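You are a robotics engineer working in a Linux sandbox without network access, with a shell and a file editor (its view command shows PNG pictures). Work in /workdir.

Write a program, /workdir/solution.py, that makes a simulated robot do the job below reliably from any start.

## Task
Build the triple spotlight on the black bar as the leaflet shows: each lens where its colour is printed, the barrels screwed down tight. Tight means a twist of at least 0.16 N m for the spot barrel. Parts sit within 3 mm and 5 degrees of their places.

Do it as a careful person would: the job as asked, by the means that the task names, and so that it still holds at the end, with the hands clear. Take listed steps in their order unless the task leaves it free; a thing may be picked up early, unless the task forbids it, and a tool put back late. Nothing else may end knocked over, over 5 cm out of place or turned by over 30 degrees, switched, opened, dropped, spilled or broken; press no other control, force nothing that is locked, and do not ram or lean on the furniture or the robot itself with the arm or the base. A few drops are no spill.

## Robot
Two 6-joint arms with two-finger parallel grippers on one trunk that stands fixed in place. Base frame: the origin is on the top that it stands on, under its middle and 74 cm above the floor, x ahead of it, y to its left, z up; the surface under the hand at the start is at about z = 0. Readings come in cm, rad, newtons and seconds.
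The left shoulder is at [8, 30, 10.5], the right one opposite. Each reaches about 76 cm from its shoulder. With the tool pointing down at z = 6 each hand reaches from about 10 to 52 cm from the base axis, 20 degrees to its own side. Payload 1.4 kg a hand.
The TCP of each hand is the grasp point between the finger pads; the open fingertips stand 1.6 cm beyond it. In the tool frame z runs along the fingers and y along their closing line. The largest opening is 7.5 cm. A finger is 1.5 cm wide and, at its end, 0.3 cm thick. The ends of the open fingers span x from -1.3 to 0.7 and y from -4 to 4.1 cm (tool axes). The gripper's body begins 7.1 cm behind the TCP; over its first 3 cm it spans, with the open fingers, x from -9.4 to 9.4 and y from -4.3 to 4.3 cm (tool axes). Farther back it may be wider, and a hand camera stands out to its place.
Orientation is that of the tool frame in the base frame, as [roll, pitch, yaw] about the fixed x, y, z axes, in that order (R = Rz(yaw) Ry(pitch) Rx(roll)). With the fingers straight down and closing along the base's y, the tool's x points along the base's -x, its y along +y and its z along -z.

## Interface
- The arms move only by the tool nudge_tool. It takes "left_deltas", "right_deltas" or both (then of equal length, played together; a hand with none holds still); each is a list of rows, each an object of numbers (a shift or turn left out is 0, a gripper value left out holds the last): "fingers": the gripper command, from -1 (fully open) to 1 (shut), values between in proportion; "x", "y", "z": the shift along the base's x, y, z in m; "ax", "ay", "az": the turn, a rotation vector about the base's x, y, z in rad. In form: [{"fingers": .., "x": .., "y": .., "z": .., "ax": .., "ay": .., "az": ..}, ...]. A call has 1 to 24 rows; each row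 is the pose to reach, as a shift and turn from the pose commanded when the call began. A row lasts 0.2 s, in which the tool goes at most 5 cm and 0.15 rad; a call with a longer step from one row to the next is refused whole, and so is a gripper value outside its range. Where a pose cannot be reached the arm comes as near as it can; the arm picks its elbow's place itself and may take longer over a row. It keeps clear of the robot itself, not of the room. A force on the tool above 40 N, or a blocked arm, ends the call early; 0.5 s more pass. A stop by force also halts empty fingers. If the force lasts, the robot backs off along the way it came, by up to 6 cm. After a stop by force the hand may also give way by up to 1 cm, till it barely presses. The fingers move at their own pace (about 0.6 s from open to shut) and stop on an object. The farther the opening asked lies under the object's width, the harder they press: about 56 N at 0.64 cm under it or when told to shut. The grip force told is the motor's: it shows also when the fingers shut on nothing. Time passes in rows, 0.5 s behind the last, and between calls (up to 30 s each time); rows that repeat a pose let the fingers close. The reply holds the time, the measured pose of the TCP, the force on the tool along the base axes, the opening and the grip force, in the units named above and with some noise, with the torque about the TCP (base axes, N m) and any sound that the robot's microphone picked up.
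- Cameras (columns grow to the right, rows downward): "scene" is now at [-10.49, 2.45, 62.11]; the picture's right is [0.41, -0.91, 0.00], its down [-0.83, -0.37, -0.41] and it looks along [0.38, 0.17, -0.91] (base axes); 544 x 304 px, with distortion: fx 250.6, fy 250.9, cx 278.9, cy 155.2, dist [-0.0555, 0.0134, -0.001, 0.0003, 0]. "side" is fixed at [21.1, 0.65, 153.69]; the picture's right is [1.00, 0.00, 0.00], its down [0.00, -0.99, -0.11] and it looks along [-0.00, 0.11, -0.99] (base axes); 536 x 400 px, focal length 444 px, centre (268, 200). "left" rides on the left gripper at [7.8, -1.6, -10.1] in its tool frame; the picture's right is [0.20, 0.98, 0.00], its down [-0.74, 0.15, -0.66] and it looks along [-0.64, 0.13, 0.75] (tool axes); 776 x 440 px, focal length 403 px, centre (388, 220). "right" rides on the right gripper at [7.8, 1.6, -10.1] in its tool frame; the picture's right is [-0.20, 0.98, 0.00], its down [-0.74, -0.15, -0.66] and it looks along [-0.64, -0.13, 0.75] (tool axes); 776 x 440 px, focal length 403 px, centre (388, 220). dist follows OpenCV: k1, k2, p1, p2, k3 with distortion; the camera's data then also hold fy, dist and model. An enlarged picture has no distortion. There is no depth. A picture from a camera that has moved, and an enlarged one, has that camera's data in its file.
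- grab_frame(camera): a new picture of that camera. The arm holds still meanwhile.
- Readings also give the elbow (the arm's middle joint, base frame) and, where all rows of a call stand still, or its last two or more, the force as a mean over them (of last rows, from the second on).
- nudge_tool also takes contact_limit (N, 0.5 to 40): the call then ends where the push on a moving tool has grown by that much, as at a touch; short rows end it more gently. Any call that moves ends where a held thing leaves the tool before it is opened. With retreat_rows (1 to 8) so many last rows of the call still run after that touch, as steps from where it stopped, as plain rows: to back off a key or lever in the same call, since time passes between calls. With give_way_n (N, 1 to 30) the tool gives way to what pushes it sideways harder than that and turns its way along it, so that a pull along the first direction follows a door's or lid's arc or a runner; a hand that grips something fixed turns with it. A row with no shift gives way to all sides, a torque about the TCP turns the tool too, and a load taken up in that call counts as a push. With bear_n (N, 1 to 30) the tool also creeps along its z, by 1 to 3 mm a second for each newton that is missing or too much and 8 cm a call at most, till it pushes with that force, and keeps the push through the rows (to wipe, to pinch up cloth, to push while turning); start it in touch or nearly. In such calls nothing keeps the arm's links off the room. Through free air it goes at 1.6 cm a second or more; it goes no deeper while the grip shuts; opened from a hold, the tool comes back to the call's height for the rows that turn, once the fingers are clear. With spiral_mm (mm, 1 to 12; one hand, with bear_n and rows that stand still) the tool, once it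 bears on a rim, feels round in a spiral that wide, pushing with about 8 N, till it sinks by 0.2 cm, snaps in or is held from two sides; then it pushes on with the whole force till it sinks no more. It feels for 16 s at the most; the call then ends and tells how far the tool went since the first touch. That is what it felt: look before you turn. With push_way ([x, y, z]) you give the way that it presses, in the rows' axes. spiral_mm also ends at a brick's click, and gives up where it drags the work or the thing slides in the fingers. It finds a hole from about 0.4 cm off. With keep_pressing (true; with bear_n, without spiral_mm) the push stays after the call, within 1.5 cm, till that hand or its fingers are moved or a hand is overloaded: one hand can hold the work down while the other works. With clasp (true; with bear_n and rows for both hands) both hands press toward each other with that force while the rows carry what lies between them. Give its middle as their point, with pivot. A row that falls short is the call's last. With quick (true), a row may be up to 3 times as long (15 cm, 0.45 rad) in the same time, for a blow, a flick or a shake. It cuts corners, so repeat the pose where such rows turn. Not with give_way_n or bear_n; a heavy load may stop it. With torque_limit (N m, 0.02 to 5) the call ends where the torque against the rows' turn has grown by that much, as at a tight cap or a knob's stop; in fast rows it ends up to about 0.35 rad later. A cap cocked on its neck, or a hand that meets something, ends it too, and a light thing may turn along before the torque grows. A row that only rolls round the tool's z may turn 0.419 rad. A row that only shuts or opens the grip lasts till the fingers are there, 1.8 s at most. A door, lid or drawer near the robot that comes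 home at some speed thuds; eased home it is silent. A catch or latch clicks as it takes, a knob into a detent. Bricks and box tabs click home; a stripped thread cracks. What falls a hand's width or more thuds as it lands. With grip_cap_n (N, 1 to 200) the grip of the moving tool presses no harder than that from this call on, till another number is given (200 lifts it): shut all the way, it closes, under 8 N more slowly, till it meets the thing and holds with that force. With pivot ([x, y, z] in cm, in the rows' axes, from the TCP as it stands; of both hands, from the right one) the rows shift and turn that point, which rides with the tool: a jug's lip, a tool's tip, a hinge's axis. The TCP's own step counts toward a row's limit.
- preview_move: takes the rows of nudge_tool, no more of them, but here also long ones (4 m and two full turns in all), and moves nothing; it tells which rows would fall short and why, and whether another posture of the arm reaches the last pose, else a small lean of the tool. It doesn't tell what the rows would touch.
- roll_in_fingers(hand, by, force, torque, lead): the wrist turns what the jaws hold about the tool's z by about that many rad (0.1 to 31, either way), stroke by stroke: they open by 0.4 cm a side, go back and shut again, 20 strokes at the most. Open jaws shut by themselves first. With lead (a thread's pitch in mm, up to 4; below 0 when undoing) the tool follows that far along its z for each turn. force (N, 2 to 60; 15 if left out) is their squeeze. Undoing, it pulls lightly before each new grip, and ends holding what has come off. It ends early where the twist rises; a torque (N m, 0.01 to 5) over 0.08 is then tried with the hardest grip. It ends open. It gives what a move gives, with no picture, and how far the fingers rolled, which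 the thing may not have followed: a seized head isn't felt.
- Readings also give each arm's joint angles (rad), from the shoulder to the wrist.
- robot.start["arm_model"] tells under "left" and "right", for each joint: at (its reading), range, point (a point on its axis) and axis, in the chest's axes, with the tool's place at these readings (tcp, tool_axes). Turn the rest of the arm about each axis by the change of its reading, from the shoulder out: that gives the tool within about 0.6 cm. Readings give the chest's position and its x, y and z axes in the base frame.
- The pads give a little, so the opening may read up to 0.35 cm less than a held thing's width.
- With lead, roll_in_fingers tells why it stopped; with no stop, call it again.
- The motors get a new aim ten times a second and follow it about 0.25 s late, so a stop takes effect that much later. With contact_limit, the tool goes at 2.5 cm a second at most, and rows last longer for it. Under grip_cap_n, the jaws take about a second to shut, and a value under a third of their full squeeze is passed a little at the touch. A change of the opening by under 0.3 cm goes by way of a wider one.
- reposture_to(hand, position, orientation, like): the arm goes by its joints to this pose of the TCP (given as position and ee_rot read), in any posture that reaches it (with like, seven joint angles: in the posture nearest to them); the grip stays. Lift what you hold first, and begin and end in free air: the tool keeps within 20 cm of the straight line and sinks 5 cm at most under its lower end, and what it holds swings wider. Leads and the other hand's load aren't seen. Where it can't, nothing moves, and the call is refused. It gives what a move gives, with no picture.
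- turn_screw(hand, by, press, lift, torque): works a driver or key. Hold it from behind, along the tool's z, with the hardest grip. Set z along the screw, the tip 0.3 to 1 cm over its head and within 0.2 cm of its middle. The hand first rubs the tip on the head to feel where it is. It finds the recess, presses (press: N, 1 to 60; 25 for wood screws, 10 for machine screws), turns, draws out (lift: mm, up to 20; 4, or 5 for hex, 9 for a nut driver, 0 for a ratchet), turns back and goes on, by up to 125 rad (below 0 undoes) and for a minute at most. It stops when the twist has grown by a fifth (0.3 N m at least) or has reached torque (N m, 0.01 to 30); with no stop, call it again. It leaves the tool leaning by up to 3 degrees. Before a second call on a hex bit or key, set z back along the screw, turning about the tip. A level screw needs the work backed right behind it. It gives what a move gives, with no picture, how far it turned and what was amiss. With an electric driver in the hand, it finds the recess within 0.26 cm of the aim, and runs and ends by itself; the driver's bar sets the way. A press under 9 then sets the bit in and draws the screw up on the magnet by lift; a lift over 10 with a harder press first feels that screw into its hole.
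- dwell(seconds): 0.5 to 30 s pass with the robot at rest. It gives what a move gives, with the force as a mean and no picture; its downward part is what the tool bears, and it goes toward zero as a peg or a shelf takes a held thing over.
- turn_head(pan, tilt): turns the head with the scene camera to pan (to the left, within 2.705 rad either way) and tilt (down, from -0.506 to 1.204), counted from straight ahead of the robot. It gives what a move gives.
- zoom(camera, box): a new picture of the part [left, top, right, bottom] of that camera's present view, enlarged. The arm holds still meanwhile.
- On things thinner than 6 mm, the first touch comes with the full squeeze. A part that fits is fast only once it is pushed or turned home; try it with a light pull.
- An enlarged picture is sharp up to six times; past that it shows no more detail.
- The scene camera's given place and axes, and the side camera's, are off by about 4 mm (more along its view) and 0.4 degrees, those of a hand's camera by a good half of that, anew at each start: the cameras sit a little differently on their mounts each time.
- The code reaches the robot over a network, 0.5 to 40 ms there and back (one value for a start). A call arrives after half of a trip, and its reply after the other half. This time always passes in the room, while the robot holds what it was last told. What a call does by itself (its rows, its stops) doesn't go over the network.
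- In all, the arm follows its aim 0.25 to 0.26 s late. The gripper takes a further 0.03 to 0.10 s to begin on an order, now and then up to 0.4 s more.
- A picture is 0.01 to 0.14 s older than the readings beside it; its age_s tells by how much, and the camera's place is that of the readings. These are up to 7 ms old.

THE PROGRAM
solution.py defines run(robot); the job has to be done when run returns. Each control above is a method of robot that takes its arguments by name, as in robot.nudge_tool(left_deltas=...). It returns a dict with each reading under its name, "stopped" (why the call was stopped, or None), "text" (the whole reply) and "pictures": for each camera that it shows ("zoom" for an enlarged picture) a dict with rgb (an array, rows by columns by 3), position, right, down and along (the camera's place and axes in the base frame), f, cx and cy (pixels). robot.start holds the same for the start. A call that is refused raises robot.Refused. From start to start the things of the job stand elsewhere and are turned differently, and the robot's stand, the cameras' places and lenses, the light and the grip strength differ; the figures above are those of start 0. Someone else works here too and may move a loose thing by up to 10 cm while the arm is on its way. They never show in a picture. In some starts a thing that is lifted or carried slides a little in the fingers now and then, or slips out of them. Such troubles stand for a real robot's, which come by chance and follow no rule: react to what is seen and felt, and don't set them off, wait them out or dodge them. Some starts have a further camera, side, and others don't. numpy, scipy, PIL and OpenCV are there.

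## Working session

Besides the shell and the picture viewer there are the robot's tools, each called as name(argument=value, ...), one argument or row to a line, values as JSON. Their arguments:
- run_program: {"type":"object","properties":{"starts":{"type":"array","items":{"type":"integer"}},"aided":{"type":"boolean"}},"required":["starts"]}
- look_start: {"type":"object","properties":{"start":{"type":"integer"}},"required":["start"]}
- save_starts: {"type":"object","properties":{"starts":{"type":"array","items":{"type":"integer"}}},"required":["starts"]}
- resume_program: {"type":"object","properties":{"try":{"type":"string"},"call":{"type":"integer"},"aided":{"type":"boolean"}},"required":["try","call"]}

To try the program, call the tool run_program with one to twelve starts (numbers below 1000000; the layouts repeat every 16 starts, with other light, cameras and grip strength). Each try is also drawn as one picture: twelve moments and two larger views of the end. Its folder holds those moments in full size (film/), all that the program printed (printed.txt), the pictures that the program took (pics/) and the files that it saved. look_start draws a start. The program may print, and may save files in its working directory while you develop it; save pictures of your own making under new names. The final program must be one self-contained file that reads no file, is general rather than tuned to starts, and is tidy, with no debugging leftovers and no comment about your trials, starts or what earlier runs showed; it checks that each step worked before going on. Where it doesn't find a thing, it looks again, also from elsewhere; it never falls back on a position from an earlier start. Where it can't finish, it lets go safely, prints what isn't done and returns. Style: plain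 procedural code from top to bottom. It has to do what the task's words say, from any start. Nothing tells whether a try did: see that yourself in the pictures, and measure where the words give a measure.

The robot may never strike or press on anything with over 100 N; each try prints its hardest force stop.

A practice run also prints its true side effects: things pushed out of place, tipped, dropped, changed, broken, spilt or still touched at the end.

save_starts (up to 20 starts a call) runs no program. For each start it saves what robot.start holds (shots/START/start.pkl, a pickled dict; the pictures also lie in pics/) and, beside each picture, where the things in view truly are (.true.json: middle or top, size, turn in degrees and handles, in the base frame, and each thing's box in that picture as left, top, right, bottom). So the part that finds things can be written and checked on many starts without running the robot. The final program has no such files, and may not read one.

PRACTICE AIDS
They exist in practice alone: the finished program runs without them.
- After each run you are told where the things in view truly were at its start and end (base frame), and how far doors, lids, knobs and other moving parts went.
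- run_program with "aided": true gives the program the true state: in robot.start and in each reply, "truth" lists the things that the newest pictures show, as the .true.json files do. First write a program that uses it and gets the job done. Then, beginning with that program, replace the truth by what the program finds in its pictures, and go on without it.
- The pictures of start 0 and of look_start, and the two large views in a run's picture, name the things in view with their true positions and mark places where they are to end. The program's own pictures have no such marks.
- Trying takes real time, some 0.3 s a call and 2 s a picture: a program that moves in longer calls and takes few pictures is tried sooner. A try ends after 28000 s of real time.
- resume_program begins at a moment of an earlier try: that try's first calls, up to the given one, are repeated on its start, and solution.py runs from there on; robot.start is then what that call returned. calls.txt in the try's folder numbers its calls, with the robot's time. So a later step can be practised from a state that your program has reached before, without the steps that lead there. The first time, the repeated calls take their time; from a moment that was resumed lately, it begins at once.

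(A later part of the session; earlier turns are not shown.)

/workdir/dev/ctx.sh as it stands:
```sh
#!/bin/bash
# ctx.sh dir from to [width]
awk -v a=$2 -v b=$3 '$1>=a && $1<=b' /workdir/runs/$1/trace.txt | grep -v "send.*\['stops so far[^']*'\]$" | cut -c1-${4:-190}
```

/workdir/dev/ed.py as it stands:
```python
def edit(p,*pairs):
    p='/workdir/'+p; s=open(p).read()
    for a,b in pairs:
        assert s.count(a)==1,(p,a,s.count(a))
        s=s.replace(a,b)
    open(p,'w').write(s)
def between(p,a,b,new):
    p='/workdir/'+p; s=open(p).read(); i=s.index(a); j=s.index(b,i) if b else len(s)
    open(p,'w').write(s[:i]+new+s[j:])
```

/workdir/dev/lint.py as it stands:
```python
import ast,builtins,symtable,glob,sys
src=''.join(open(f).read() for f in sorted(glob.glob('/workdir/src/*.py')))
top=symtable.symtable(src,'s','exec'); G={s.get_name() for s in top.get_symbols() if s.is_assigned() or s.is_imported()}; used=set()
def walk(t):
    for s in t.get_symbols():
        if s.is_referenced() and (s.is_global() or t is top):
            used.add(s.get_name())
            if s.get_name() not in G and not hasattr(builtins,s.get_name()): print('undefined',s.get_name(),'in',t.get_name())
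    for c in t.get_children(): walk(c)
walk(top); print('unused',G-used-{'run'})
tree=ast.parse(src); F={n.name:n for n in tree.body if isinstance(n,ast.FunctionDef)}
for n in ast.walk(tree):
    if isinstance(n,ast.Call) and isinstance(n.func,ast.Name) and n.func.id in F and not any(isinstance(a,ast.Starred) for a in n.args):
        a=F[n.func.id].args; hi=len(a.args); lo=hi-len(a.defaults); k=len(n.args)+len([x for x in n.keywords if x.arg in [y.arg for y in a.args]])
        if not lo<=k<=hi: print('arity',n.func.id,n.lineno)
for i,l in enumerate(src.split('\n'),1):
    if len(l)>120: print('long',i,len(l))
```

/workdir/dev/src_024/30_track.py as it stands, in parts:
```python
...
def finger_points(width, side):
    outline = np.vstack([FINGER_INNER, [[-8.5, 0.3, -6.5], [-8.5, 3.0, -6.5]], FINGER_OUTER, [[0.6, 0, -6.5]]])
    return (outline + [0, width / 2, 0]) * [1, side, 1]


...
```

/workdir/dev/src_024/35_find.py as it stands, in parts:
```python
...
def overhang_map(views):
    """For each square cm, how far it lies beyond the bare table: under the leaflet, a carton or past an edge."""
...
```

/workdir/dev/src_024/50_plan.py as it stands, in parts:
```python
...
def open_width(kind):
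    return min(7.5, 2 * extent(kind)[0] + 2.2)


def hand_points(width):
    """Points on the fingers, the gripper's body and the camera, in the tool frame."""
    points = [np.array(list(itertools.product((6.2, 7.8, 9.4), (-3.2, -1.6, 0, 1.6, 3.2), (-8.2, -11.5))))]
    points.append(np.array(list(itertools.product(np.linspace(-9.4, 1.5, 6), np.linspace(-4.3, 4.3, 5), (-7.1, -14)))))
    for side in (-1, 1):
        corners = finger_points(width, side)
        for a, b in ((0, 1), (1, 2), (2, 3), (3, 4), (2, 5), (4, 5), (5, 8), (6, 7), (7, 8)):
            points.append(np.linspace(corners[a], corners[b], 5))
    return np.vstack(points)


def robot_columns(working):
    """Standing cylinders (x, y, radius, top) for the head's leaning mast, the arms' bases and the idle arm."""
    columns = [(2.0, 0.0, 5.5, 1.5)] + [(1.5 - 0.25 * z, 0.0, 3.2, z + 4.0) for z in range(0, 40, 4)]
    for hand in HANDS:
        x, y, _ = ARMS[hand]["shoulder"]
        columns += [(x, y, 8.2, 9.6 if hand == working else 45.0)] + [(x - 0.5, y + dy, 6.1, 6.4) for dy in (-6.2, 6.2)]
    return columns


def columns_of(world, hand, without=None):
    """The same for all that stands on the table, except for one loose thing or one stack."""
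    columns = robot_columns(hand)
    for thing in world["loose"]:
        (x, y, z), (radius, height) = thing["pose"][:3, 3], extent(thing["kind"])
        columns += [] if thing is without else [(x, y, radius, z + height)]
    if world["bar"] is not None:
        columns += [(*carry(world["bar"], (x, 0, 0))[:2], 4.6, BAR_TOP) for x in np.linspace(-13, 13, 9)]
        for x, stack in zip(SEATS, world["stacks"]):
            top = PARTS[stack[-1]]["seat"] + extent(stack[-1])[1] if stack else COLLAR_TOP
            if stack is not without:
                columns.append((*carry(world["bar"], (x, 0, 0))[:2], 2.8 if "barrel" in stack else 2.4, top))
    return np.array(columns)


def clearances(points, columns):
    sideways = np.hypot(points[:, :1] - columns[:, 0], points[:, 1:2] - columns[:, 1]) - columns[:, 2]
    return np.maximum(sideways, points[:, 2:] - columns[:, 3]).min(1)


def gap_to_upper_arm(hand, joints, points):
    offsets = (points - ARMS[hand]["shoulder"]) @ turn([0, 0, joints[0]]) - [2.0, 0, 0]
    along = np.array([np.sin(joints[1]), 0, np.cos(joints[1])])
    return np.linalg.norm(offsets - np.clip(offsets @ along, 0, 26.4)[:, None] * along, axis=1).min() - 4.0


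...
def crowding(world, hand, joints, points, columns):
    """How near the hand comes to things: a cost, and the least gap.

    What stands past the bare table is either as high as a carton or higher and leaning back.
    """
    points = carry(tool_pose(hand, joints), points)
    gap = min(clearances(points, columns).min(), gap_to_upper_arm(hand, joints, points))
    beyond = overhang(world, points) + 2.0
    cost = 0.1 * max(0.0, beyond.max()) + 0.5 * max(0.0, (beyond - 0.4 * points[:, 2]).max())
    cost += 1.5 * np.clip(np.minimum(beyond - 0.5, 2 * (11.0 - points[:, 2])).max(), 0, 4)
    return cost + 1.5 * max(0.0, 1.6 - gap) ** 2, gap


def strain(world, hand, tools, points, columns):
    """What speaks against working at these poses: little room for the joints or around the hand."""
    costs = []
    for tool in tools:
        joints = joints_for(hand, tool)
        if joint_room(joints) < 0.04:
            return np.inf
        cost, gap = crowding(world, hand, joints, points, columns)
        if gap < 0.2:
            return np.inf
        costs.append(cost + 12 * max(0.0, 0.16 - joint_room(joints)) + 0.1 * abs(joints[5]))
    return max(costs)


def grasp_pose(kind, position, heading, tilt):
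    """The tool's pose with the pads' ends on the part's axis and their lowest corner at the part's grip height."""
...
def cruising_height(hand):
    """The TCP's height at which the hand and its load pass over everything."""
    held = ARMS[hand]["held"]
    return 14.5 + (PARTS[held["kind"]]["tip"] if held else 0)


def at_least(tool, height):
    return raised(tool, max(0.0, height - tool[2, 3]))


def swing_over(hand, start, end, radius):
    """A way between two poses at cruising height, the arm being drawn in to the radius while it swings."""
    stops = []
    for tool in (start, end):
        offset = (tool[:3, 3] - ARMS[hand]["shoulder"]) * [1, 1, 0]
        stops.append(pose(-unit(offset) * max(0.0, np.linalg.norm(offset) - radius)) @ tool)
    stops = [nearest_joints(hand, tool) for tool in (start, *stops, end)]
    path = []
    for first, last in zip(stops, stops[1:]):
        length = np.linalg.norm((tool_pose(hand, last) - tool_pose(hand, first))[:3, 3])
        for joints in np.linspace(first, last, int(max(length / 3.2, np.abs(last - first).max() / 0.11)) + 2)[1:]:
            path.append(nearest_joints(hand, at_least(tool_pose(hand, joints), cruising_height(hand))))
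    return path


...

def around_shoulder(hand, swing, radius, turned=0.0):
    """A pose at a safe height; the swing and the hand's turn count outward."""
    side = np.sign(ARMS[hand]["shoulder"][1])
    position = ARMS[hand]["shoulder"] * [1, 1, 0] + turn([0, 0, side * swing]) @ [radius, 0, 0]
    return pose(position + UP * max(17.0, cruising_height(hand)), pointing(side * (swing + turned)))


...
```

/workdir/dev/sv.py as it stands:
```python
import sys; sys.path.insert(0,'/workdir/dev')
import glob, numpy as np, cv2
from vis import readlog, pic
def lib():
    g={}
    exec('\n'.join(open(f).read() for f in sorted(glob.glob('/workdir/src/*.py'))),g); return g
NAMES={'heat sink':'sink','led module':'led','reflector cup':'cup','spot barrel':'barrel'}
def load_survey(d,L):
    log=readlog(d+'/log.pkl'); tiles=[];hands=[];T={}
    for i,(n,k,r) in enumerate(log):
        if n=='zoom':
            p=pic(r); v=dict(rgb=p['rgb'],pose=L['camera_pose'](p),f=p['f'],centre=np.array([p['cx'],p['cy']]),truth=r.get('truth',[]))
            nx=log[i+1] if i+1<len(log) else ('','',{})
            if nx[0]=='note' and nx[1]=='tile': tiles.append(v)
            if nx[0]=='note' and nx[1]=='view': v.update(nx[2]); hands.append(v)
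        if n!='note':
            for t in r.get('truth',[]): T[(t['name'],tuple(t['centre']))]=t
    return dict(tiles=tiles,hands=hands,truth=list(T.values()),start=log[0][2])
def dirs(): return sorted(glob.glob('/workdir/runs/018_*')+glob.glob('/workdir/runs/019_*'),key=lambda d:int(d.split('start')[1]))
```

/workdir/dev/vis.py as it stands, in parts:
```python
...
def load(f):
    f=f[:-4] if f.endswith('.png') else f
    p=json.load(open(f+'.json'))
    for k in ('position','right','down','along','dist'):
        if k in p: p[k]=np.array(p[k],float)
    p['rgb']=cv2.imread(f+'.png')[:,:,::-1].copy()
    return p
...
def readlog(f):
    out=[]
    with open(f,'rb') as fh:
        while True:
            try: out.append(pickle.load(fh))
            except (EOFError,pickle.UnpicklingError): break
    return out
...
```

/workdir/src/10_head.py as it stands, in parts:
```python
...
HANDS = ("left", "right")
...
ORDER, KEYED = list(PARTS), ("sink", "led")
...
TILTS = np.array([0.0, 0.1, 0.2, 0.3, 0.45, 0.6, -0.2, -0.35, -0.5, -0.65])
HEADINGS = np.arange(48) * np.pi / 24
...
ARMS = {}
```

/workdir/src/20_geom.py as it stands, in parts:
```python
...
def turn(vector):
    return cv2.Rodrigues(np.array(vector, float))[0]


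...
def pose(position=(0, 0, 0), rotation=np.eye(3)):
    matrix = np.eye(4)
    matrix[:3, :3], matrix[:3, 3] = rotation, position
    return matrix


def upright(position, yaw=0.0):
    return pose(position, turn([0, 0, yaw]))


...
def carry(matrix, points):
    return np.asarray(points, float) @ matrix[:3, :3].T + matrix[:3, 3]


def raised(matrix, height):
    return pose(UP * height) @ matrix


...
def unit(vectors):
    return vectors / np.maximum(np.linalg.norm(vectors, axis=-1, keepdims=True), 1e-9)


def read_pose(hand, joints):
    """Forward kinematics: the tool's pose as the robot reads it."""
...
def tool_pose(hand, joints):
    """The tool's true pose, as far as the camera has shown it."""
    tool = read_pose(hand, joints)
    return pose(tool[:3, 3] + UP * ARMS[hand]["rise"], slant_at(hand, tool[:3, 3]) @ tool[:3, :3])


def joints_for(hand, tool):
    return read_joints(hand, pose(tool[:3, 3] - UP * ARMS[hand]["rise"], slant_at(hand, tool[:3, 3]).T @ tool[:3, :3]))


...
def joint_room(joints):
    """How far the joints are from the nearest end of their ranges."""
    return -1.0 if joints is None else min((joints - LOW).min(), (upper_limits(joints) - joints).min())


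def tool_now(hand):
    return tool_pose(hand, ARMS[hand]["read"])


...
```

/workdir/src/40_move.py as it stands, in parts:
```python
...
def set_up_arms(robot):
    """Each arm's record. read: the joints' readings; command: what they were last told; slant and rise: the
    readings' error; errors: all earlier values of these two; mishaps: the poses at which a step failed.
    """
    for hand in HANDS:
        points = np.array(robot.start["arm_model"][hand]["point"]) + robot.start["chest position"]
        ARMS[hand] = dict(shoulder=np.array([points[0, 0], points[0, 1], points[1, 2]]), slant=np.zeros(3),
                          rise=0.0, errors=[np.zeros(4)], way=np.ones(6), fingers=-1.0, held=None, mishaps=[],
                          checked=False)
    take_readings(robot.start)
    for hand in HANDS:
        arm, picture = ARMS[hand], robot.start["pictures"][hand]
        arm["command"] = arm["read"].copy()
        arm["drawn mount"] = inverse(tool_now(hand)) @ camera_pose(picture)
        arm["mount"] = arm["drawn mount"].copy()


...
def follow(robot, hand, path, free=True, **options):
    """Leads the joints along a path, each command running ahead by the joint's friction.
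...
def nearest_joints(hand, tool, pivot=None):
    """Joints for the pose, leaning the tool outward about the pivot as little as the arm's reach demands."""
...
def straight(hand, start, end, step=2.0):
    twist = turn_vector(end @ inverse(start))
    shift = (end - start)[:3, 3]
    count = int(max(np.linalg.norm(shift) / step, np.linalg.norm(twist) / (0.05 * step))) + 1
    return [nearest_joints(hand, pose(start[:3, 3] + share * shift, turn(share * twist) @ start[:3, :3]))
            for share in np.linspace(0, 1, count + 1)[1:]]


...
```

```bash
cd /workdir; cat > /tmp/a.py <<'E'
import sys; sys.path.insert(0,'/workdir/dev')
from ds import *
from vis import readlog
import itertools
np.set_printoptions(precision=2,suppress=True,linewidth=200)
L=lib()
import re
for d in sorted(glob.glob('/workdir/runs/02[24]_*')):
    log=[e for e in readlog(d+'/log.pkl') if e[0]!='note']
    class R: start=dict(log[0][2])
    L['set_up_arms'](R)
    for i,(n,k,r) in enumerate(log):
        if "robot's body" in r.get('text','') or 'other arm' in r.get('text',''):
            L['take_readings'](r); h='left' if 'left_deltas' in k else 'right'
            q=L['ARMS'][h]['read']; T=L['read_pose'](h,q)
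            pts=np.array(list(itertools.product(np.linspace(-10,1.5,6),np.linspace(-4.3,4.3,5),(-7.1,-9.5,-12,-14.5,-17)))); 
            allp=np.vstack([L['hand_points'](6.2),pts]); P=L['carry'](T,allp)
            cols=np.array(L['robot_columns'](h)); cl=L['clearances'](P,cols)
            g=[L['gap_to_upper_arm'](h,q,p[None]) for p in P]
            print(d[-11:],i,h,q,T[:3,3],'col %.1f'%cl.min(),allp[cl.argmin()],P[cl.argmin()],'upper %.1f'%min(g),allp[np.argmin(g)])
E
python3 /tmp/a.py
```

```text
022_start49 389 right [-0.59 -0.41  2.54  0.97  0.03 -0.57] [ 15.03 -39.5    2.75] col 0.7 [ 1.5  4.3 -7.1] [ 13.48 -34.83   9.6 ] upper 0.7 [ 7.8  3.2 -8.2]
022_start52 189 right [ 1.5   0.65  0.87  1.51 -0.05  1.5 ] [ 3.77 14.66 15.12] col 2.3 [-1.68  5.46 -5.07] [ 5.65 19.53 20.71] upper 16.6 [ -3.1  -4.3 -17. ]
022_start54 165 right [ 1.48  0.74  1.16  1.23  0.01 -1.81] [14.5  15.92  3.93] col 0.7 [-3.42 -3.85 -1.53] [10.5  19.17  5.47] upper 18.3 [-10.    4.3 -17. ]
022_start54 167 right [ 1.49  0.74  1.16  1.23  0.01 -1.8 ] [14.35 15.69  3.92] col 0.7 [-5.12 -4.6  -3.19] [ 8.57 19.45  7.07] upper 18.3 [-10.    4.3 -17. ]
022_start54 169 right [ 1.49  0.74  1.16  1.23  0.02 -1.8 ] [14.39 15.92  3.96] col 0.6 [-3.42 -3.85 -1.53] [10.39 19.18  5.47] upper 18.4 [-10.    4.3 -17. ]
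022_start54 171 right [ 1.49  0.74  1.16  1.22  0.02 -1.8 ] [14.31 15.96  3.96] col 0.5 [-3.42 -3.85 -1.53] [10.32 19.23  5.48] upper 18.4 [-10.    4.3 -17. ]
022_start54 367 left [ 0.21 -0.34  2.42  1.23  0.1  -0.71] [16.86 27.74  5.82] col -0.7 [ 0.6   4.2  -2.08] [13.47 30.07  8.14] upper 1.1 [ 0.6   5.25 -4.6 ]
022_start54 369 left [ 0.21 -0.34  2.42  1.23  0.1  -0.71] [16.86 27.74  5.82] col -0.7 [ 0.6   4.2  -2.08] [13.47 30.07  8.14] upper 1.1 [ 0.6   5.25 -4.6 ]
022_start54 371 left [ 0.21 -0.34  2.43  1.23  0.1  -0.71] [16.8  27.73  5.78] col -0.8 [ 0.6   4.2  -2.08] [13.42 30.06  8.11] upper 1.0 [ 0.6   5.25 -4.6 ]
022_start54 373 left [ 0.21 -0.34  2.43  1.23  0.1  -0.71] [16.8  27.73  5.78] col -0.8 [ 0.6   4.2  -2.08] [13.42 30.06  8.11] upper 1.0 [ 0.6   5.25 -4.6 ]
022_start54 375 left [ 0.21 -0.34  2.43  1.23  0.1  -0.71] [16.8  27.73  5.78] col -0.8 [ 0.6   4.2  -2.08] [13.42 30.06  8.11] upper 1.0 [ 0.6   5.25 -4.6 ]
022_start58 233 left [ 0.8  -0.51  2.59  1.   -0.03  0.65] [11.72 40.47  2.75] col -0.6 [ 0.6  -5.25 -4.6 ] [11.8  34.89  6.98] upper 0.7 [ 6.2 -3.2 -8.2]
022_start58 235 left [ 0.81 -0.51  2.59  1.   -0.02  0.66] [11.71 40.45  2.77] col -0.6 [ 0.6  -5.25 -4.6 ] [11.77 34.89  7.03] upper 0.7 [ 6.2 -3.2 -8.2]
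022_start58 237 left [ 0.8  -0.51  2.59  1.   -0.03  0.66] [11.71 40.47  2.74] col -0.6 [ 0.6  -5.25 -4.6 ] [11.78 34.91  6.99] upper 0.7 [ 6.2 -3.2 -8.2]
022_start58 239 left [ 0.8  -0.52  2.58  1.01 -0.03  0.65] [11.68 40.41  2.97] col -0.7 [ 0.6  -5.25 -4.6 ] [11.76 34.82  7.19] upper 0.6 [ 6.2 -3.2 -8.2]
022_start58 279 left [-1.59 -0.39  2.34  1.15 -0.01  0.63] [ 8.4  15.62  7.34] col -0.3 [ 0.6  -3.36  1.48] [ 6.1  18.06  5.75] upper 2.9 [ 9.4 -3.2 -8.2]
022_start58 318 left [-1.62 -0.4   2.35  1.16 -0.02  0.73] [ 8.47 15.58  7.37] col -0.5 [ 0.6  -3.36  1.48] [ 6.55 18.32  5.75] upper 4.2 [ 7.8 -3.2 -8.2]
022_start58 357 left [-1.59 -0.4   2.34  1.15  0.01  0.63] [ 8.12 15.63  7.34] col -0.4 [ 0.6  -3.36  1.48] [ 5.79 18.08  5.77] upper 2.8 [ 9.4 -3.2 -8.2]
022_start58 420 left [ 0.92 -0.67  2.43  1.24  0.05  0.78] [10.97 40.24  8.14] col -0.3 [ 0.6  -3.85 -1.24] [10.76 36.26  9.02] upper 0.8 [ 0.6  -5.25 -4.6 ]
022_start58 422 left [ 0.91 -0.67  2.43  1.23  0.04  0.77] [11.06 40.32  8.1 ] col -0.2 [ 0.6  -3.85 -1.24] [10.86 36.32  8.95] upper 0.9 [ 0.6  -5.25 -4.6 ]
022_start58 424 left [ 0.91 -0.67  2.43  1.23  0.04  0.77] [11.03 40.34  8.1 ] col -0.2 [ 0.6  -3.85 -1.24] [10.84 36.34  8.95] upper 0.9 [ 0.6  -5.25 -4.6 ]
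022_start58 426 left [ 0.91 -0.67  2.44  1.23  0.04  0.77] [11.01 40.3   8.05] col -0.3 [ 0.6  -3.85 -1.24] [10.81 36.31  8.91] upper 0.8 [ 0.6  -5.25 -4.6 ]
022_start58 428 left [ 0.91 -0.67  2.44  1.23  0.04  0.77] [11.01 40.3   8.05] col -0.3 [ 0.6  -3.85 -1.24] [10.81 36.31  8.91] upper 0.8 [ 0.6  -5.25 -4.6 ]
022_start58 463 left [ 0.9  -0.64  2.42  1.25  0.06  0.9 ] [11.14 40.43  8.1 ] col -0.3 [ 0.6  -3.85 -1.24] [10.44 36.52  9.06] upper 0.8 [ 0.6  -5.25 -4.6 ]
022_start58 465 left [ 0.9  -0.64  2.42  1.25  0.06  0.89] [11.17 40.47  8.1 ] col -0.3 [ 0.6  -3.85 -1.24] [10.47 36.56  9.06] upper 0.8 [ 0.6  -5.25 -4.6 ]
022_start58 467 left [ 0.9  -0.64  2.42  1.25  0.06  0.89] [11.17 40.47  8.1 ] col -0.3 [ 0.6  -3.85 -1.24] [10.47 36.56  9.06] upper 0.8 [ 0.6  -5.25 -4.6 ]
022_start58 469 left [ 0.9  -0.64  2.42  1.25  0.06  0.89] [11.2  40.46  8.1 ] col -0.3 [ 0.6  -3.85 -1.24] [10.48 36.55  9.06] upper 0.8 [ 0.6  -5.25 -4.6 ]
022_start58 471 left [ 0.9  -0.64  2.42  1.25  0.06  0.89] [11.2  40.46  8.1 ] col -0.3 [ 0.6  -3.85 -1.24] [10.48 36.55  9.06] upper 0.8 [ 0.6  -5.25 -4.6 ]
022_start58 506 left [ 0.9  -0.64  2.45  1.21  0.04  0.77] [11.22 40.34  7.33] col -0.4 [ 0.6  -4.2  -2.08] [10.95 35.97  9.1 ] upper 0.9 [ 0.6  -5.25 -4.6 ]
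022_start58 508 left [ 0.9  -0.64  2.45  1.2   0.04  0.77] [11.27 40.44  7.32] col -0.3 [ 0.6  -4.2  -2.08] [11.   36.05  9.05] upper 1.0 [ 0.6  -5.25 -4.6 ]
022_start58 510 left [ 0.9  -0.64  2.45  1.2   0.04  0.77] [11.27 40.44  7.32] col -0.3 [ 0.6  -4.2  -2.08] [11.   36.05  9.05] upper 1.0 [ 0.6  -5.25 -4.6 ]
022_start58 512 left [ 0.9  -0.64  2.45  1.2   0.04  0.77] [11.27 40.44  7.32] col -0.3 [ 0.6  -4.2  -2.08] [11.   36.05  9.05] upper 1.0 [ 0.6  -5.25 -4.6 ]
022_start58 514 left [ 0.9  -0.64  2.45  1.2   0.04  0.77] [11.29 40.43  7.32] col -0.3 [ 0.6  -4.2  -2.08] [11.01 36.04  9.05] upper 1.0 [ 0.6  -5.25 -4.6 ]
022_start58 549 left [ 1.23 -0.65  2.41  1.32 -0.12 -1.25] [11.81 40.1   8.46] col -0.3 [ 0.6   3.73 -0.56] [10.06 36.72  8.83] upper 0.9 [ 0.6   5.25 -4.6 ]
022_start58 551 left [ 1.24 -0.65  2.41  1.31 -0.12 -1.25] [11.78 40.36  8.41] col -0.2 [ 0.6   3.85 -1.24] [10.04 36.8   9.42] upper 1.0 [ 0.6   5.25 -4.6 ]
022_start58 553 left [ 1.24 -0.65  2.41  1.31 -0.12 -1.25] [11.78 40.36  8.41] col -0.2 [ 0.6   3.85 -1.24] [10.04 36.8   9.42] upper 1.0 [ 0.6   5.25 -4.6 ]
022_start58 555 left [ 1.24 -0.65  2.41  1.31 -0.12 -1.25] [11.78 40.36  8.41] col -0.2 [ 0.6   3.85 -1.24] [10.04 36.8   9.42] upper 1.0 [ 0.6   5.25 -4.6 ]
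022_start58 557 left [ 1.24 -0.65  2.41  1.31 -0.12 -1.25] [11.78 40.36  8.41] col -0.2 [ 0.6   3.85 -1.24] [10.04 36.8   9.42] upper 1.0 [ 0.6   5.25 -4.6 ]
022_start58 592 left [ 0.94 -0.64  2.42  1.3   0.1   1.33] [10.92 41.17  8.04] col -0.0 [ 0.6  -3.36  1.48] [ 9.25 38.29  6.37] upper 1.3 [-1.68 -5.46 -5.07]
022_start58 594 left [ 0.94 -0.65  2.43  1.29  0.09  1.32] [10.97 41.29  8.05] col -0.1 [ 0.6  -3.36  1.48] [ 9.33 38.42  6.34] upper 1.4 [-1.68 -5.46 -5.07]
022_start58 596 left [ 0.94 -0.65  2.43  1.29  0.09  1.32] [10.97 41.29  8.07] col -0.0 [ 0.6  -3.36  1.48] [ 9.34 38.43  6.35] upper 1.4 [-1.68 -5.46 -5.07]
022_start58 598 left [ 0.94 -0.65  2.43  1.29  0.09  1.32] [10.94 41.26  8.02] col -0.1 [ 0.6  -3.36  1.48] [ 9.31 38.39  6.31] upper 1.3 [-1.68 -5.46 -5.07]
022_start58 600 left [ 0.94 -0.65  2.43  1.29  0.09  1.32] [10.94 41.26  8.02] col -0.1 [ 0.6  -3.36  1.48] [ 9.31 38.39  6.31] upper 1.3 [-1.68 -5.46 -5.07]
022_start58 635 left [ 0.87 -0.66  2.42  1.31  0.07  1.27] [11.01 40.73  8.27] col -0.3 [ 0.6  -3.85 -1.24] [ 8.83 37.41  9.26] upper 1.0 [ 0.6  -5.25 -4.6 ]
022_start58 637 left [ 0.87 -0.66  2.42  1.31  0.07  1.27] [11.02 40.73  8.27] col -0.3 [ 0.6  -3.85 -1.24] [ 8.85 37.41  9.26] upper 1.0 [ 0.6  -5.25 -4.6 ]
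022_start58 639 left [ 0.87 -0.66  2.43  1.31  0.07  1.27] [10.99 40.7   8.22] col -0.3 [ 0.6  -3.85 -1.24] [ 8.82 37.37  9.21] upper 1.0 [ 0.6  -5.25 -4.6 ]
022_start58 641 left [ 0.87 -0.66  2.43  1.31  0.07  1.27] [11.01 40.69  8.22] col -0.3 [ 0.6  -3.85 -1.24] [ 8.84 37.37  9.21] upper 1.0 [ 0.6  -5.25 -4.6 ]
022_start58 643 left [ 0.87 -0.66  2.43  1.3   0.07  1.27] [11.04 40.72  8.22] col -0.3 [ 0.6  -3.85 -1.24] [ 8.87 37.4   9.21] upper 1.0 [ 0.6  -5.25 -4.6 ]
024_start74 240 left [ 1.   -0.09  2.29  1.21 -0.06  0.07] [11.44 41.06  5.3 ] col 0.5 [0.6  3.1  1.48] [ 8.34 42.2   4.17] upper -0.2 [ 9.4 -1.6 -8.2]
024_start74 241 left [ 1.   -0.09  2.29  1.2  -0.07  0.07] [11.57 41.23  5.23] col 0.8 [0.6  3.1  1.48] [ 8.47 42.38  4.1 ] upper -0.2 [ 9.4 -1.6 -8.2]
024_start75 250 left [-1.81 -0.14  1.89  1.5   0.04  0.02] [ 1.5  13.99 14.82] col 0.3 [-10.   -4.3 -17. ] [-4.98  3.51 30.81] upper 3.9 [ 9.4  0.  -8.2]
024_start75 316 left [-1.82 -0.16  1.88  1.5   0.03 -0.01] [ 1.27 14.02 15.24] col 0.8 [-10.   -4.3 -17. ] [-5.04  4.   31.58] upper 4.0 [ 9.4  0.  -8.2]
024_start75 349 left [-1.83 -0.16  1.87  1.51  0.06 -0.  ] [ 0.73 14.32 15.59] col 1.0 [-10.   -4.3 -17. ] [-5.29  4.21 31.99] upper 4.0 [ 9.4  0.  -8.2]
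024_start75 382 left [-1.84 -0.17  1.87  1.52  0.06 -0.  ] [ 0.7  14.43 15.8 ] col 1.2 [-10.   -4.3 -17. ] [-5.38  4.39 32.23] upper 4.0 [ 9.4  0.  -8.2]
024_start75 415 left [-1.84 -0.17  1.88  1.52  0.06 -0.01] [ 0.63 14.65 15.69] col 1.4 [-10.   -4.3 -17. ] [-5.41  4.55 32.1 ] upper 3.9 [ 9.4  1.6 -8.2]
024_start75 448 left [-1.83 -0.15  1.85  1.5   0.06  0.01] [ 0.65 13.58 15.7 ] col 0.6 [-10.    -2.15 -12.  ] [-3.53  3.68 27.23] upper 4.4 [ 9.4  0.  -8.2]
```

```bash
cd /workdir/dev; cat > /tmp/e.py <<'E'
import sys; sys.path.insert(0,'/workdir/dev')
from ed import *
between('src/50_plan.py','def hand_points(width):','def columns_of(','''def hand_points(width):
    """Points on the camera, the gripper's body and the fingers, in the tool frame."""
    points = list(itertools.product((6.2, 7.8, 9.4), (-3.2, -1.6, 0, 1.6, 3.2), (-8.2, -11.5)))
    for z, back in ((-7.1, -9.4), (-9.5, -10.0), (-12.0, -10.5), (-14.5, -10.5), (-17.0, -10.0)):
        body = itertools.product(np.linspace(back, 1.5, 6), np.linspace(-4.3, 4.3, 5))
        points += [(x, y, z) for x, y in body if z == -7.1 or x in (back, 1.5) or abs(y) == 4.3]
    for side in (-1, 1):
        corners = finger_points(width, side)
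        for a, b in ((0, 1), (1, 2), (2, 3), (3, 4), (2, 5), (4, 5), (5, 8), (6, 7), (7, 8)):
            points += list(np.linspace(corners[a], corners[b], 5))
    return np.array(points)


def robot_columns(working):
    """Standing cylinders (x, y, radius, top) for the head's leaning mast, the arms' bases and the idle arm."""
    columns = [(2.0, 0.0, 5.5, 1.5)] + [(1.5 - 0.25 * z, 0.0, 3.2 + z / 20, z + 4.0) for z in range(0, 40, 4)]
    for hand in HANDS:
        x, y, _ = ARMS[hand]["shoulder"]
        columns.append((x, y, 8.2, 9.6 if hand == working else 45.0))
        columns += [(x - 0.5, y + side * 6.2, 6.1, 6.4) for side in (-1, 1)]
    return columns


''')
edit('src/50_plan.py',
('''    offsets = (points - ARMS[hand]["shoulder"]) @ turn([0, 0, joints[0]]) - [2.0, 0, 0]
    along = np.array([np.sin(joints[1]), 0, np.cos(joints[1])])
    return np.linalg.norm(offsets - np.clip(offsets @ along, 0, 26.4)[:, None] * along, axis=1).min() - 4.0
''','''    offsets = (carry(read_pose(hand, joints), points) - ARMS[hand]["shoulder"]) @ turn([0, 0, joints[0]]) - [2.0, 0, 0]
    along = np.array([np.sin(joints[1]), 0, np.cos(joints[1])])
    return np.linalg.norm(offsets - np.clip(offsets @ along, 0, 26.4)[:, None] * along, axis=1).min() - 4.4
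'''),
('''    points = carry(tool_pose(hand, joints), points)
    gap = min(clearances(points, columns).min(), gap_to_upper_arm(hand, joints, points))
''','''    gap, points = gap_to_upper_arm(hand, joints, points), carry(tool_pose(hand, joints), points)
    gap = min(gap, clearances(points, columns).min())
'''))
between('src/50_plan.py','def swing_over(','def around_shoulder(','''def swing_over(hand, start, end, radius, roll):
    """A way between two poses at cruising height. While the arm swings it is drawn in, and the hand may be rolled."""
    stops = [nearest_joints(hand, start)]
    for tool in (start, end):
        offset = (tool[:3, 3] - ARMS[hand]["shoulder"]) * [1, 1, 0]
        joints = nearest_joints(hand, pose(-unit(offset) * max(0.0, np.linalg.norm(offset) - radius)) @ tool)
        stops.append(joints if roll is None else np.r_[joints[:4], 0.0, roll])
    path = []
    for first, last in zip(stops, stops[1:] + [nearest_joints(hand, end)]):
        length = np.linalg.norm((tool_pose(hand, last) - tool_pose(hand, first))[:3, 3])
        for joints in np.linspace(first, last, int(max(length / 3.2, np.abs(last - first).max() / 0.11)) + 2)[1:]:
            path.append(nearest_joints(hand, at_least(tool_pose(hand, joints), cruising_height(hand))))
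    return path


def travel(robot, world, hand, tool):
    """Rises, swings over on the clearest way and comes down to the pose."""
    now, points, columns, ways = tool_now(hand), hand_points(7.5), columns_of(world, hand), []
    start, end = at_least(now, cruising_height(hand)), at_least(tool, cruising_height(hand))
    for roll, radius in itertools.product((None, -1.5, 1.5), (99, 44, 38, 32, 26, 20, 15)):
        way = swing_over(hand, start, end, radius, roll)
        costs = np.array([crowding(world, hand, joints, points, columns)[0] for joints in way])
        costs += [3.0 * (joint_room(joints) < 0.02) for joints in way]
        ways.append((np.sum(costs ** 2 + 0.01), way))
        if costs.max() <= max(costs[0], costs[-1]) + 0.3:
            break
    ARMS[hand]["goal"] = tool
    follow(robot, hand, straight(hand, now, start, 2.5) + min(ways, key=lambda way: way[0])[1] + straight(hand, end, tool))


''')
E
python3 /tmp/e.py; cat t9.py; grep -n "mishaps" ../src/*
```

```text
from sv import *
import pickle,time
L=lib(); globals().update(L); np.set_printoptions(precision=1,suppress=True,linewidth=200)
for h,y in(('left',30),('right',-30)): ARMS[h]=dict(shoulder=np.array([6,y,10.5]),slant=np.zeros(3),rise=0.,held=None,mishaps=[])
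D=pickle.load(open('/tmp/surveys.pkl','rb'))
def carton_gap(S,pts):
    g=99
    for t in S['truth']:
        if 'carton' in t['name']:
            q=np.abs(carry(inverse(upright(t['centre'],np.radians(t['yaw']))),pts))-np.array(t['size'])/2; g=min(g,q.max(1).min())
    return g
for s in [int(a) for a in sys.argv[1:]] or D:
    S=D[s]; t0=time.time()
    w=dict(loose=[],stacks=[[],[],[]],setbacks=0,overhang=overhang_map(S['tiles']),colours=['amber','white','blue'])
    for t in S['truth']:
        P=upright([*t['centre'][:2],0],np.radians(t.get('yaw',0)))
        if t['name']=='ceiling bar': w['bar']=P
        elif (t['name'] in NAMES or t['name'].endswith('lens')) and t['centre'][:2]!=[43.8,-28.0]: w['loose'].append(dict(kind=NAMES.get(t['name'],'lens'),colour=t['name'].split()[0] if t['name'].endswith('lens') else None,pose=P,relays=0))
    line=''
    try:
      for kind in PARTS:
        line+=' |%s'%kind[:3]
        while any(kind not in st for st in w['stacks']):
            m=choose_move(w,[t for t in w['loose'] if t['kind']==kind]); th=m['thing']
            cg=carton_gap(S,carry(grasp_of(m),hand_points(open_width(kind))))
            line+=' %s%s%.1f%s%s'%(m['hand'][0],'' if m['spot'] is None else '>',m['cost'],'/%g'%m['tilt'] if abs(m['tilt'])>.25 else '',' CARTON%.1f'%cg if cg<1.5 else '')
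            if m['spot'] is None:
                w['stacks'][m['seat']].append(kind); w['loose']=[t for t in w['loose'] if t is not th]
                if kind=='barrel': line+='[%d]'%len(plan_strokes(w,m['seat'])[2])
            else: th['pose']=upright(m['spot'],yaw_of(th['pose'])+m['end_heading']-m['heading']); th['relays']+=1
    except Setback as e: line+=' FAIL %s %s'%(e,[t['pose'][:2,3] for t in w['loose'] if t['kind']==kind])
    print(s,'%.0fs'%(time.time()-t0),line,flush=True)
../src/40_move.py:18:    readings' error; errors: all earlier values of these two; mishaps: the poses at which a step failed.
../src/40_move.py:23:                          rise=0.0, errors=[np.zeros(4)], way=np.ones(6), fingers=-1.0, held=None, mishaps=[],
../src/50_plan.py:107:    mishaps = [tool for tool in ARMS[hand]["mishaps"] if np.linalg.norm(tool[:2, 3] - position[:2]) < 8]
../src/50_plan.py:112:        costs[i, j] += sum(2.5 * np.exp(-2 * ((tool - mishap)[:3, :3] ** 2).sum()) for mishap in mishaps)
../src/80_run.py:70:            arm["mishaps"].append(tool_now(hand))
```

```bash
cd /workdir/dev; cat > /tmp/e.py <<'E'
import sys; sys.path.insert(0,'/workdir/dev')
from ed import *
between('src/50_plan.py','def travel(','def around_shoulder(','''def travel(robot, world, hand, tool):
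    """Rises, swings over on the clearest way and comes down to the pose."""
    now, points, columns = tool_now(hand), hand_points(7.5), columns_of(world, hand)
    start, end = at_least(now, cruising_height(hand)), at_least(tool, cruising_height(hand))

    def trouble(way):
        return sum(crowding(world, hand, joints, points, columns)[0] ** 2 + (0.02 if joint_room(joints) > 0.02 else 5)
                   for joints in way)

    options = itertools.product((99, 44, 38, 32, 26, 20, 15), (None, -1.5, 1.5))
    way = min([swing_over(hand, start, end, radius, roll) for radius, roll in options], key=trouble)
    ARMS[hand]["goal"] = tool
    follow(robot, hand, straight(hand, now, start, 2.5) + way + straight(hand, end, tool))


''')
edit('src/40_move.py',('''    """Each arm's record. read: the joints' readings; command: what they were last told; slant and rise: the
    readings' error; errors: all earlier values of these two; mishaps: the poses at which a step failed.
    """''','''    """Each arm's record. read: the joints' readings; command: what they were last told; way: how they last turned;
    slant and rise: the readings' error; errors: all earlier values of these two; goal: the pose last travelled
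    to; mishaps: the goals at which a step failed.
    """'''),
('''rise=0.0, errors=[np.zeros(4)], way=np.ones(6), fingers=-1.0, held=None, mishaps=[],
                          checked=False)''','''rise=0.0, errors=[np.zeros(4)], way=np.ones(6), fingers=-1.0, held=None, goal=np.eye(4),
                          mishaps=[], checked=False)'''))
edit('src/80_run.py',('arm["mishaps"].append(tool_now(hand))','arm["mishaps"].append(arm["goal"])'))
E
python3 /tmp/e.py; python3 lint.py; ls /tmp/surveys.pkl; python3 t9.py 16 17 18 19 20 21 22 23 24 25 26 27 28 29 30 31
```

```text
unused set()
long 1039 122
long 1048 125
long 1073 126
long 1286 123
long 1606 121
long 1692 121
/tmp/surveys.pkl
16 26s  |sin l0.2 l0.2 l0.2 |led l0.1 l0.2 l0.6 |cup l0.1 l0.1 l0.2 |len r0.1 l0.1 r0.6 |bar r1.1[25] r1.4/0.3[25] l1.6/0.3[25]
17 13s  |sin l0.1 l0.3 l1.1 |led l0.1 r0.2 l0.2 |cup l0.0 r0.0 l0.2 |len r0.1 r1.1 r1.2 |bar r0.8[25] r1.4[25] r2.7/0.45[25]
18 22s  |sin l0.3 l1.2 l1.4/0.3 |led l0.7 l0.8 r0.9 |cup l0.8 l0.9 l1.4/0.3 |len r0.3 r1.5/0.3 r>3.0 l1.0 |bar r1.5/0.3[25] l1.8/0.3[13] r2.8/0.45[16]
19 27s  |sin r0.1 r0.6 l0.9 |led r0.1 r0.2 l1.0 |cup l1.3 l>2.0 r0.0 l>2.5 r0.0 |len r0.0 r0.7 r0.8 |bar r0.8[25] r0.8[25] r1.0[25]
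20 37s  |sin l1.1 l>2.0 r0.1 l>2.3 r0.1 |led r0.1 r0.8 l2.5 |cup r0.0 r0.2 l1.4/0.3 |len r0.3 r0.4 r1.3 |bar r0.8[25] r1.2[25] r1.9/0.3[25]
21 25s  |sin r0.2 l0.9 l>2.0 r0.1 |led r0.1 r0.1 r1.3 |cup r0.0 l0.9 r1.2 |len r0.0 r0.1 r0.3 |bar r0.7[25] r0.8[25] r1.1[25]
22 37s  |sin r0.1 l0.2 l0.9 |led r0.0 l0.3 l5.1 |cup l0.2 l0.9 l>5.0/-0.65 r0.1 |len r0.0 r0.2 r1.2 |bar r0.9[25] r1.2[25] r2.7/0.3[25]
23 15s  |sin l0.3 l0.8 l1.4/0.3 |led l0.4 l0.7 r1.0 |cup l0.5 l1.0 r2.6/0.45 |len r0.2 r1.0 l2.5/0.45 |bar r1.1[25] l1.4/0.3[16] r2.2/0.3[13]
24 27s  |sin l0.3 r1.4/0.3 l1.5/0.3 |led l0.2 l>2.2 r0.1 r2.2 |cup r0.0 l0.9 r1.3/0.3 |len r0.0 r0.1 r0.5 |bar r0.8[25] r1.3[25] r1.7/0.3[25]
25 21s  |sin l0.1 l0.1 r0.3 |led l0.1 l0.3 l0.8 |cup l0.2 l0.5 l3.5/0.45 |len l1.1 r1.4/0.3 r3.3/0.45 |bar l0.8[25] r1.5/0.3[19] r2.6/0.45[25]
26 24s  |sin l0.1 l0.5 l2.7/0.45 |led r0.1 l2.6/-0.35 l>6.5/-0.65 r0.1 |cup l0.2 l0.8 r0.8 |len r0.0 r0.4 r1.5/0.3 |bar r1.2[25] r3.0/0.45[25] r3.1/0.3[25]
27 20s  |sin l0.2 r0.7 l6.5/-0.35 |led l0.1 r0.2 l0.9 |cup l0.1 r0.1 r1.0 |len r0.0 r0.5 FAIL no lens can be taken to the bar [array([  0.9, -19.5])]
28 25s  |sin l0.1 l0.1 l>3.7/-0.35 r0.1 |led l0.1 l0.2 l1.6 |cup l0.1 l0.2 l1.0 |len r0.4 r0.8 r2.6/0.45 |bar l0.8[25] r1.1[25] r1.8/0.3[25]
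29 23s  |sin r0.2 l1.1 r1.2 |led r0.1 r0.5 l1.5/0.3 |cup r0.0 l1.4/0.3 l>2.5 r0.0 |len r0.0 r0.1 FAIL no lens can be taken to the bar [array([ 14.7, -34.3])]
30 30s  |sin l0.6 r1.2 l>2.1 r0.1 |led r0.2 r0.4 r0.9 |cup l0.9 r1.3/0.3 l>2.1 r0.0 |len r0.0 r0.2 r0.3 |bar r0.9[25] r1.2[25] r1.3/0.3[25]
31 30s  |sin l0.2 r0.2 l1.0 |led l0.2 r0.7 r2.2 |cup l0.2 l1.4/0.3 l>2.0 r0.0 |len r0.2 r0.3 r0.8 |bar r0.8[25] r1.0[25] r1.7/0.3[22]
```

```bash
cd /workdir/dev; cat > t10.py <<'E'
from sv import *
import pickle,time
L=lib(); globals().update(L); np.set_printoptions(precision=2,suppress=True,linewidth=200)
for h,y in(('left',30),('right',-30)): ARMS[h]=dict(shoulder=np.array([6,y,10.5]),slant=np.zeros(3),rise=0.,held=None,mishaps=[])
D=pickle.load(open('/tmp/surveys.pkl','rb'))
s=int(sys.argv[1]); kind=sys.argv[2]; pos=np.array([float(sys.argv[3]),float(sys.argv[4]),0])
S=D[s]
w=dict(loose=[],stacks=[[],[],[]],setbacks=0,overhang=overhang_map(S['tiles']),colours=['amber','white','blue'])
for t in S['truth']:
    P=upright([*t['centre'][:2],0],np.radians(t.get('yaw',0)))
    if t['name']=='ceiling bar': w['bar']=P
    elif (t['name'] in NAMES or t['name'].endswith('lens')) and ORDER.index(NAMES.get(t['name'],'lens'))>=ORDER.index(kind) and np.linalg.norm(P[:3,3]-pos)>2:
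        w['loose'].append(dict(kind=NAMES.get(t['name'],'lens'),pose=P))
        if np.linalg.norm(P[:3,3]-pos)<25: print(t['name'],P[:2,3])
for hand in HANDS:
    pts=hand_points(open_width(kind)); cols=columns_of(w,hand); res=[]
    for tilt,head in itertools.product(TILTS,HEADINGS):
        row=[]
        for rise in (0,2.5):
            T=raised(grasp_pose(kind,pos,head,tilt),rise); q=joints_for(hand,T)
            if q is None: break
            cl=clearances(carry(T,pts),cols); row.append((joint_room(q),cl.min(),gap_to_upper_arm(hand,q,pts),pts[cl.argmin()],q))
        if len(row)==2:
            room=min(r[0] for r in row); c=min(r[1] for r in row); u=min(r[2] for r in row)
            res.append((min(c,u,room*10-0.2),tilt,head,room,c,u,row[0][3],row[0][4]))
    for r in sorted(res,key=lambda r:-r[0])[:5]: print(hand,'tilt %.2f head %.2f room %.2f col %.2f upper %.2f'%r[1:6],*r[6:])
E
python3 t10.py 27 lens 0.9 -19.5; python3 t10.py 29 lens 14.7 -34.3; python3 t10.py 26 led 11.5 41.5
```

```text
left tilt -0.65 head 2.49 room 0.15 col 0.14 upper 21.36 [0.6  3.3  1.48] [-1.95  0.72  1.51  0.71 -0.62  1.91]
left tilt -0.65 head 2.62 room 0.32 col -0.29 upper 19.77 [0.6  3.3  1.48] [-1.96  0.82  1.33  0.89 -0.64  1.74]
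left tilt 0.60 head 5.50 room 0.60 col -0.32 upper 20.67 [-9.4 -4.3 -7.1] [-1.78  0.69  1.34  0.76 -0.49 -0.9 ]
left tilt 0.60 head 5.37 room 0.71 col -0.61 upper 21.11 [-3.36  3.42 -1.63] [-1.77  0.65  1.42  0.65 -0.44 -0.76]
left tilt -0.65 head 2.75 room 0.25 col -0.73 upper 17.99 [0.6  3.3  1.48] [-1.97  0.93  1.12  1.09 -0.65  1.57]
right tilt -0.65 head 2.49 room 0.15 col 0.14 upper 0.48 [0.6  3.3  1.48] [ 2.28  0.34  2.19  1.25  0.13 -0.17]
right tilt -0.50 head 2.49 room 0.22 col 0.08 upper -0.20 [0.6  3.3  1.48] [ 2.26  0.18  2.28  1.17  0.11 -0.2 ]
right tilt -0.65 head 2.62 room 0.16 col -0.29 upper 0.36 [0.6  3.3  1.48] [ 2.35  0.32  2.22  1.24  0.16 -0.21]
right tilt -0.50 head 2.62 room 0.23 col -0.35 upper -0.17 [0.6  3.3  1.48] [ 2.33  0.16  2.3   1.16  0.14 -0.25]
right tilt -0.35 head 2.09 room 0.27 col -0.59 upper -0.46 [ 0.6  -3.3   1.48] [ 2.06  0.04  2.34  1.11  0.01 -0.04]
white lens [ 24.2 -55.3]
spot barrel [ 35.4 -42.6]
spot barrel [ 15.2 -49.5]
left tilt -0.65 head 1.05 room -0.38 col -2.63 upper 20.05 [ 0.6   5.1  -3.76] [-1.27  1.12  0.79  0.75  0.46 -2.44]
left tilt -0.50 head 1.18 room -0.50 col -3.69 upper 17.33 [ 0.6   5.45 -4.6 ] [-1.32  1.18  0.6   0.95  0.29 -2.56]
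left tilt -0.65 head 1.18 room -0.53 col -3.33 upper 21.39 [ 0.6   5.45 -4.6 ] [-1.3   1.02  0.99  0.59  0.38 -2.59]
left tilt -0.50 head 1.31 room -0.65 col -4.12 upper 19.01 [ 0.6   5.45 -4.6 ] [-1.35  1.08  0.79  0.82  0.23 -2.71]
left tilt -0.65 head 1.31 room -0.67 col -3.98 upper 22.36 [ 0.6   5.45 -4.6 ] [-1.33  0.96  1.13  0.47  0.3  -2.73]
right tilt -0.65 head 5.89 room 0.16 col 1.23 upper -0.13 [0.6  3.3  1.48] [-0.42  0.3   2.25  1.24  0.02 -0.02]
right tilt -0.65 head 5.76 room 0.16 col 0.82 upper -0.14 [ 0.6  -3.56  1.48] [-0.5   0.3   2.25  1.24 -0.02  0.02]
right tilt -0.65 head 5.63 room 0.16 col 0.45 upper -0.29 [ 0.6  -3.56  1.48] [-0.58  0.3   2.25  1.24 -0.05  0.06]
right tilt -0.65 head 6.02 room 0.16 col 0.79 upper -0.29 [0.6  3.3  1.48] [-0.34  0.3   2.25  1.24  0.05 -0.06]
right tilt -0.65 head 5.50 room 0.16 col 0.13 upper -0.49 [ 0.6  -3.56  1.48] [-0.65  0.29  2.26  1.23 -0.08  0.11]
reflector cup [21.8 27.8]
led module [12.2 39.2]
left tilt -0.65 head 1.31 room 0.15 col 0.03 upper 1.88 [0.6  3.36 1.48] [ 1.22  0.41  2.12  1.26  0.05 -0.07]
left tilt -0.65 head 1.18 room 0.14 col -0.01 upper 2.03 [ 0.6  -3.1   1.48] [ 1.15  0.41  2.12  1.26  0.02 -0.02]
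left tilt -0.50 head 1.31 room 0.22 col -0.04 upper 1.22 [0.6  3.36 1.48] [ 1.22  0.25  2.22  1.17  0.04 -0.08]
left tilt -0.35 head 1.31 room 0.30 col -0.05 upper 0.30 [0.6  3.36 1.48] [ 1.21  0.09  2.31  1.09  0.04 -0.1 ]
left tilt -0.50 head 1.18 room 0.22 col -0.05 upper 1.39 [ 0.6  -3.1   1.48] [ 1.15  0.26  2.21  1.17  0.01 -0.02]
```

```bash
cd /workdir/dev; cat > /tmp/e.py <<'E'
import sys; sys.path.insert(0,'/workdir/dev')
from ed import *
edit('src/50_plan.py',('''        if gap < 0.2:
            return np.inf
        costs.append(cost + 12 * max(0.0, 0.16 - joint_room(joints)) + 0.1 * abs(joints[5]))''',
'''        if gap < -0.5:
            return np.inf
        costs.append(cost + 10 * max(0.0, 0.3 - gap) + 12 * max(0.0, 0.16 - joint_room(joints)) + 0.1 * abs(joints[5]))'''))
E
python3 /tmp/e.py; python3 t9.py 22 26 27 29; grep -h "approach left\|approach right" ../runs/022_start59/trace.txt ../runs/024_start77/trace.txt | awk '{for(i=1;i<=NF;i++) if($i=="cost" && $(i+1)>2.5) print}' | cut -c1-200;  grep "!!" ../runs/022_start59/trace.txt | cut -c1-150
```

```text
22 43s  |sin r0.1 l0.2 l0.9 |led r0.0 l0.3 l5.1 |cup l0.2 l0.9 l>5.0/-0.65 r0.1 |len r0.0 r0.2 r1.2 |bar r0.9[25] r1.2[25] r2.7/0.3[25]
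26 29s  |sin l0.1 l0.5 l2.7/0.45 |led r0.1 l2.6/-0.35 l>6.5/-0.65 r0.1 |cup l0.2 l0.8 r0.8 |len r0.0 r0.4 r1.5/0.3 |bar r1.2[25] r3.0/0.45[25] r3.1/0.3[25]
27 32s  |sin l0.2 r0.7 l6.5/-0.35 |led l0.1 r0.2 l0.9 |cup l0.1 r0.1 r1.0 |len r0.0 r0.5 r>13.7/-0.65 r0.2 |bar r0.9[25] r1.3[25] r1.3[25]
29 35s  |sin r0.2 l1.1 r1.2 |led r0.1 r0.5 l1.5/0.3 |cup r0.0 l1.4/0.3 l>2.5 r0.0 |len r0.0 r0.1 r>12.5/-0.65 r0.2 |bar r0.8[25] r1.2[25] r1.2[25]
 466  approach right ('lens', 'amber') at [ 15.2 -35.6] seat 2 spot [ 10. -10.   0.] cost 3.8 tilt -0.65 head 5.89->6.81  t=802 real=1323
 498  approach right ('lens', 'amber') at [ 15.7 -35.5] seat 2 spot [ 10. -10.   0.] cost 4.9 tilt -0.65 head 5.50->6.81  t=821 real=1369
 238   !! pick_up a cup was lost from sight []
 492   !! mount a lens does not sit as it should []
 569   !! approach a lens is no longer where it was []
 602   !! approach a lens is no longer where it was []
 635   !! approach a lens is no longer where it was []
 668   !! approach a lens is no longer where it was []
 701   !! approach a lens is no longer where it was []
 734   !! approach a lens is no longer where it was []
```

```bash
cd /workdir; dev/ctx.sh 022_start59 560 606 220; grep -h "approach left\|approach right" runs/022_start59/trace.txt | cut -c1-170 | tail -9
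```

```text
 560   sink_by 0.73 went 0.73 F [0.7, -1.1, 0.8]
 561   measure [lens 0.90,bar 0.59] rel [-1.   0.6 -2.9 -0.1 -0.  -0.1] inhand [ 0. -0. -0. -0. -0.  0.] bar [0.2 0.1] bias [-1.5 -5.6  1.1 -1.6]
 566   inspect [bar 0.46,bar 0.56,lens 0.84,bar 0.62,lens 0.82] [ -1.5   0.   -8.4  -0.2   2.  -15.3] bias [-2.2 -4.8  2.6  2.6]
 566  approach right ('lens', 'amber') at [  0.5 -19.3] seat 2 spot None cost 0.2 tilt 0 head 1.05->5.89  t=888 real=1426
 569   sight_loose False [lens 0.09,lens 0.09] change [0. 0. 0. 0. 0. 0.] bias [-2.2 -4.8  2.6  2.6]
 569   !! approach a lens is no longer where it was []
 569  withdraw 
 575  survey 
 598  survey [bar 0.65] ['blue', 'white', 'amber'] [ 220.5 -110.8    0.     0.     0.    97.7] [('barrel', 35, -28), ('barrel', 8, -45), ('barrel', 41, -48), ('lens', 1, -19)] {}
 598  approach right ('lens', 'amber') at [  0.5 -19.3] seat 2 spot None cost 0.4 tilt 0 head 1.05->1.18  t=909 real=1467
 602   sight_loose False [lens 0.05,lens 0.05] change [0. 0. 0. 0. 0. 0.] bias [0. 0. 0. 0.]
 602   !! approach a lens is no longer where it was []
 602  withdraw 
 369  approach right ('lens', 'white') at [ 25.3 -52.6] seat 1 spot None cost 0.1 tilt 0 head 5.50->6.81  t=594 real=895
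 409  approach right ('lens', 'blue') at [ 36.2 -15.9] seat 0 spot None cost 0.2 tilt 0 head 1.83->6.68  t=670 real=1035
 527  approach right ('lens', 'blue') at [ 19.9 -51.9] seat 0 spot None cost 0.1 tilt 0 head 5.11->6.54  t=834 real=1351
 566  approach right ('lens', 'amber') at [  0.5 -19.3] seat 2 spot None cost 0.2 tilt 0 head 1.05->5.89  t=888 real=1426
 598  approach right ('lens', 'amber') at [  0.5 -19.3] seat 2 spot None cost 0.4 tilt 0 head 1.05->1.18  t=909 real=1467
 631  approach right ('lens', 'amber') at [  0.6 -19.7] seat 2 spot None cost 0.5 tilt 0 head 1.05->7.20  t=944 real=1525
 664  approach right ('lens', 'amber') at [  0.6 -19.7] seat 2 spot None cost 1.0 tilt 0 head 3.01->8.90  t=979 real=1576
 697  approach right ('lens', 'amber') at [  0.5 -19.3] seat 2 spot None cost 0.4 tilt 0 head 3.01->6.68  t=1016 real=1629
 730  approach right ('lens', 'amber') at [  0.5 -19.2] seat 2 spot None cost 0.3 tilt 0 head 1.05->7.20  t=1053 real=1684
```

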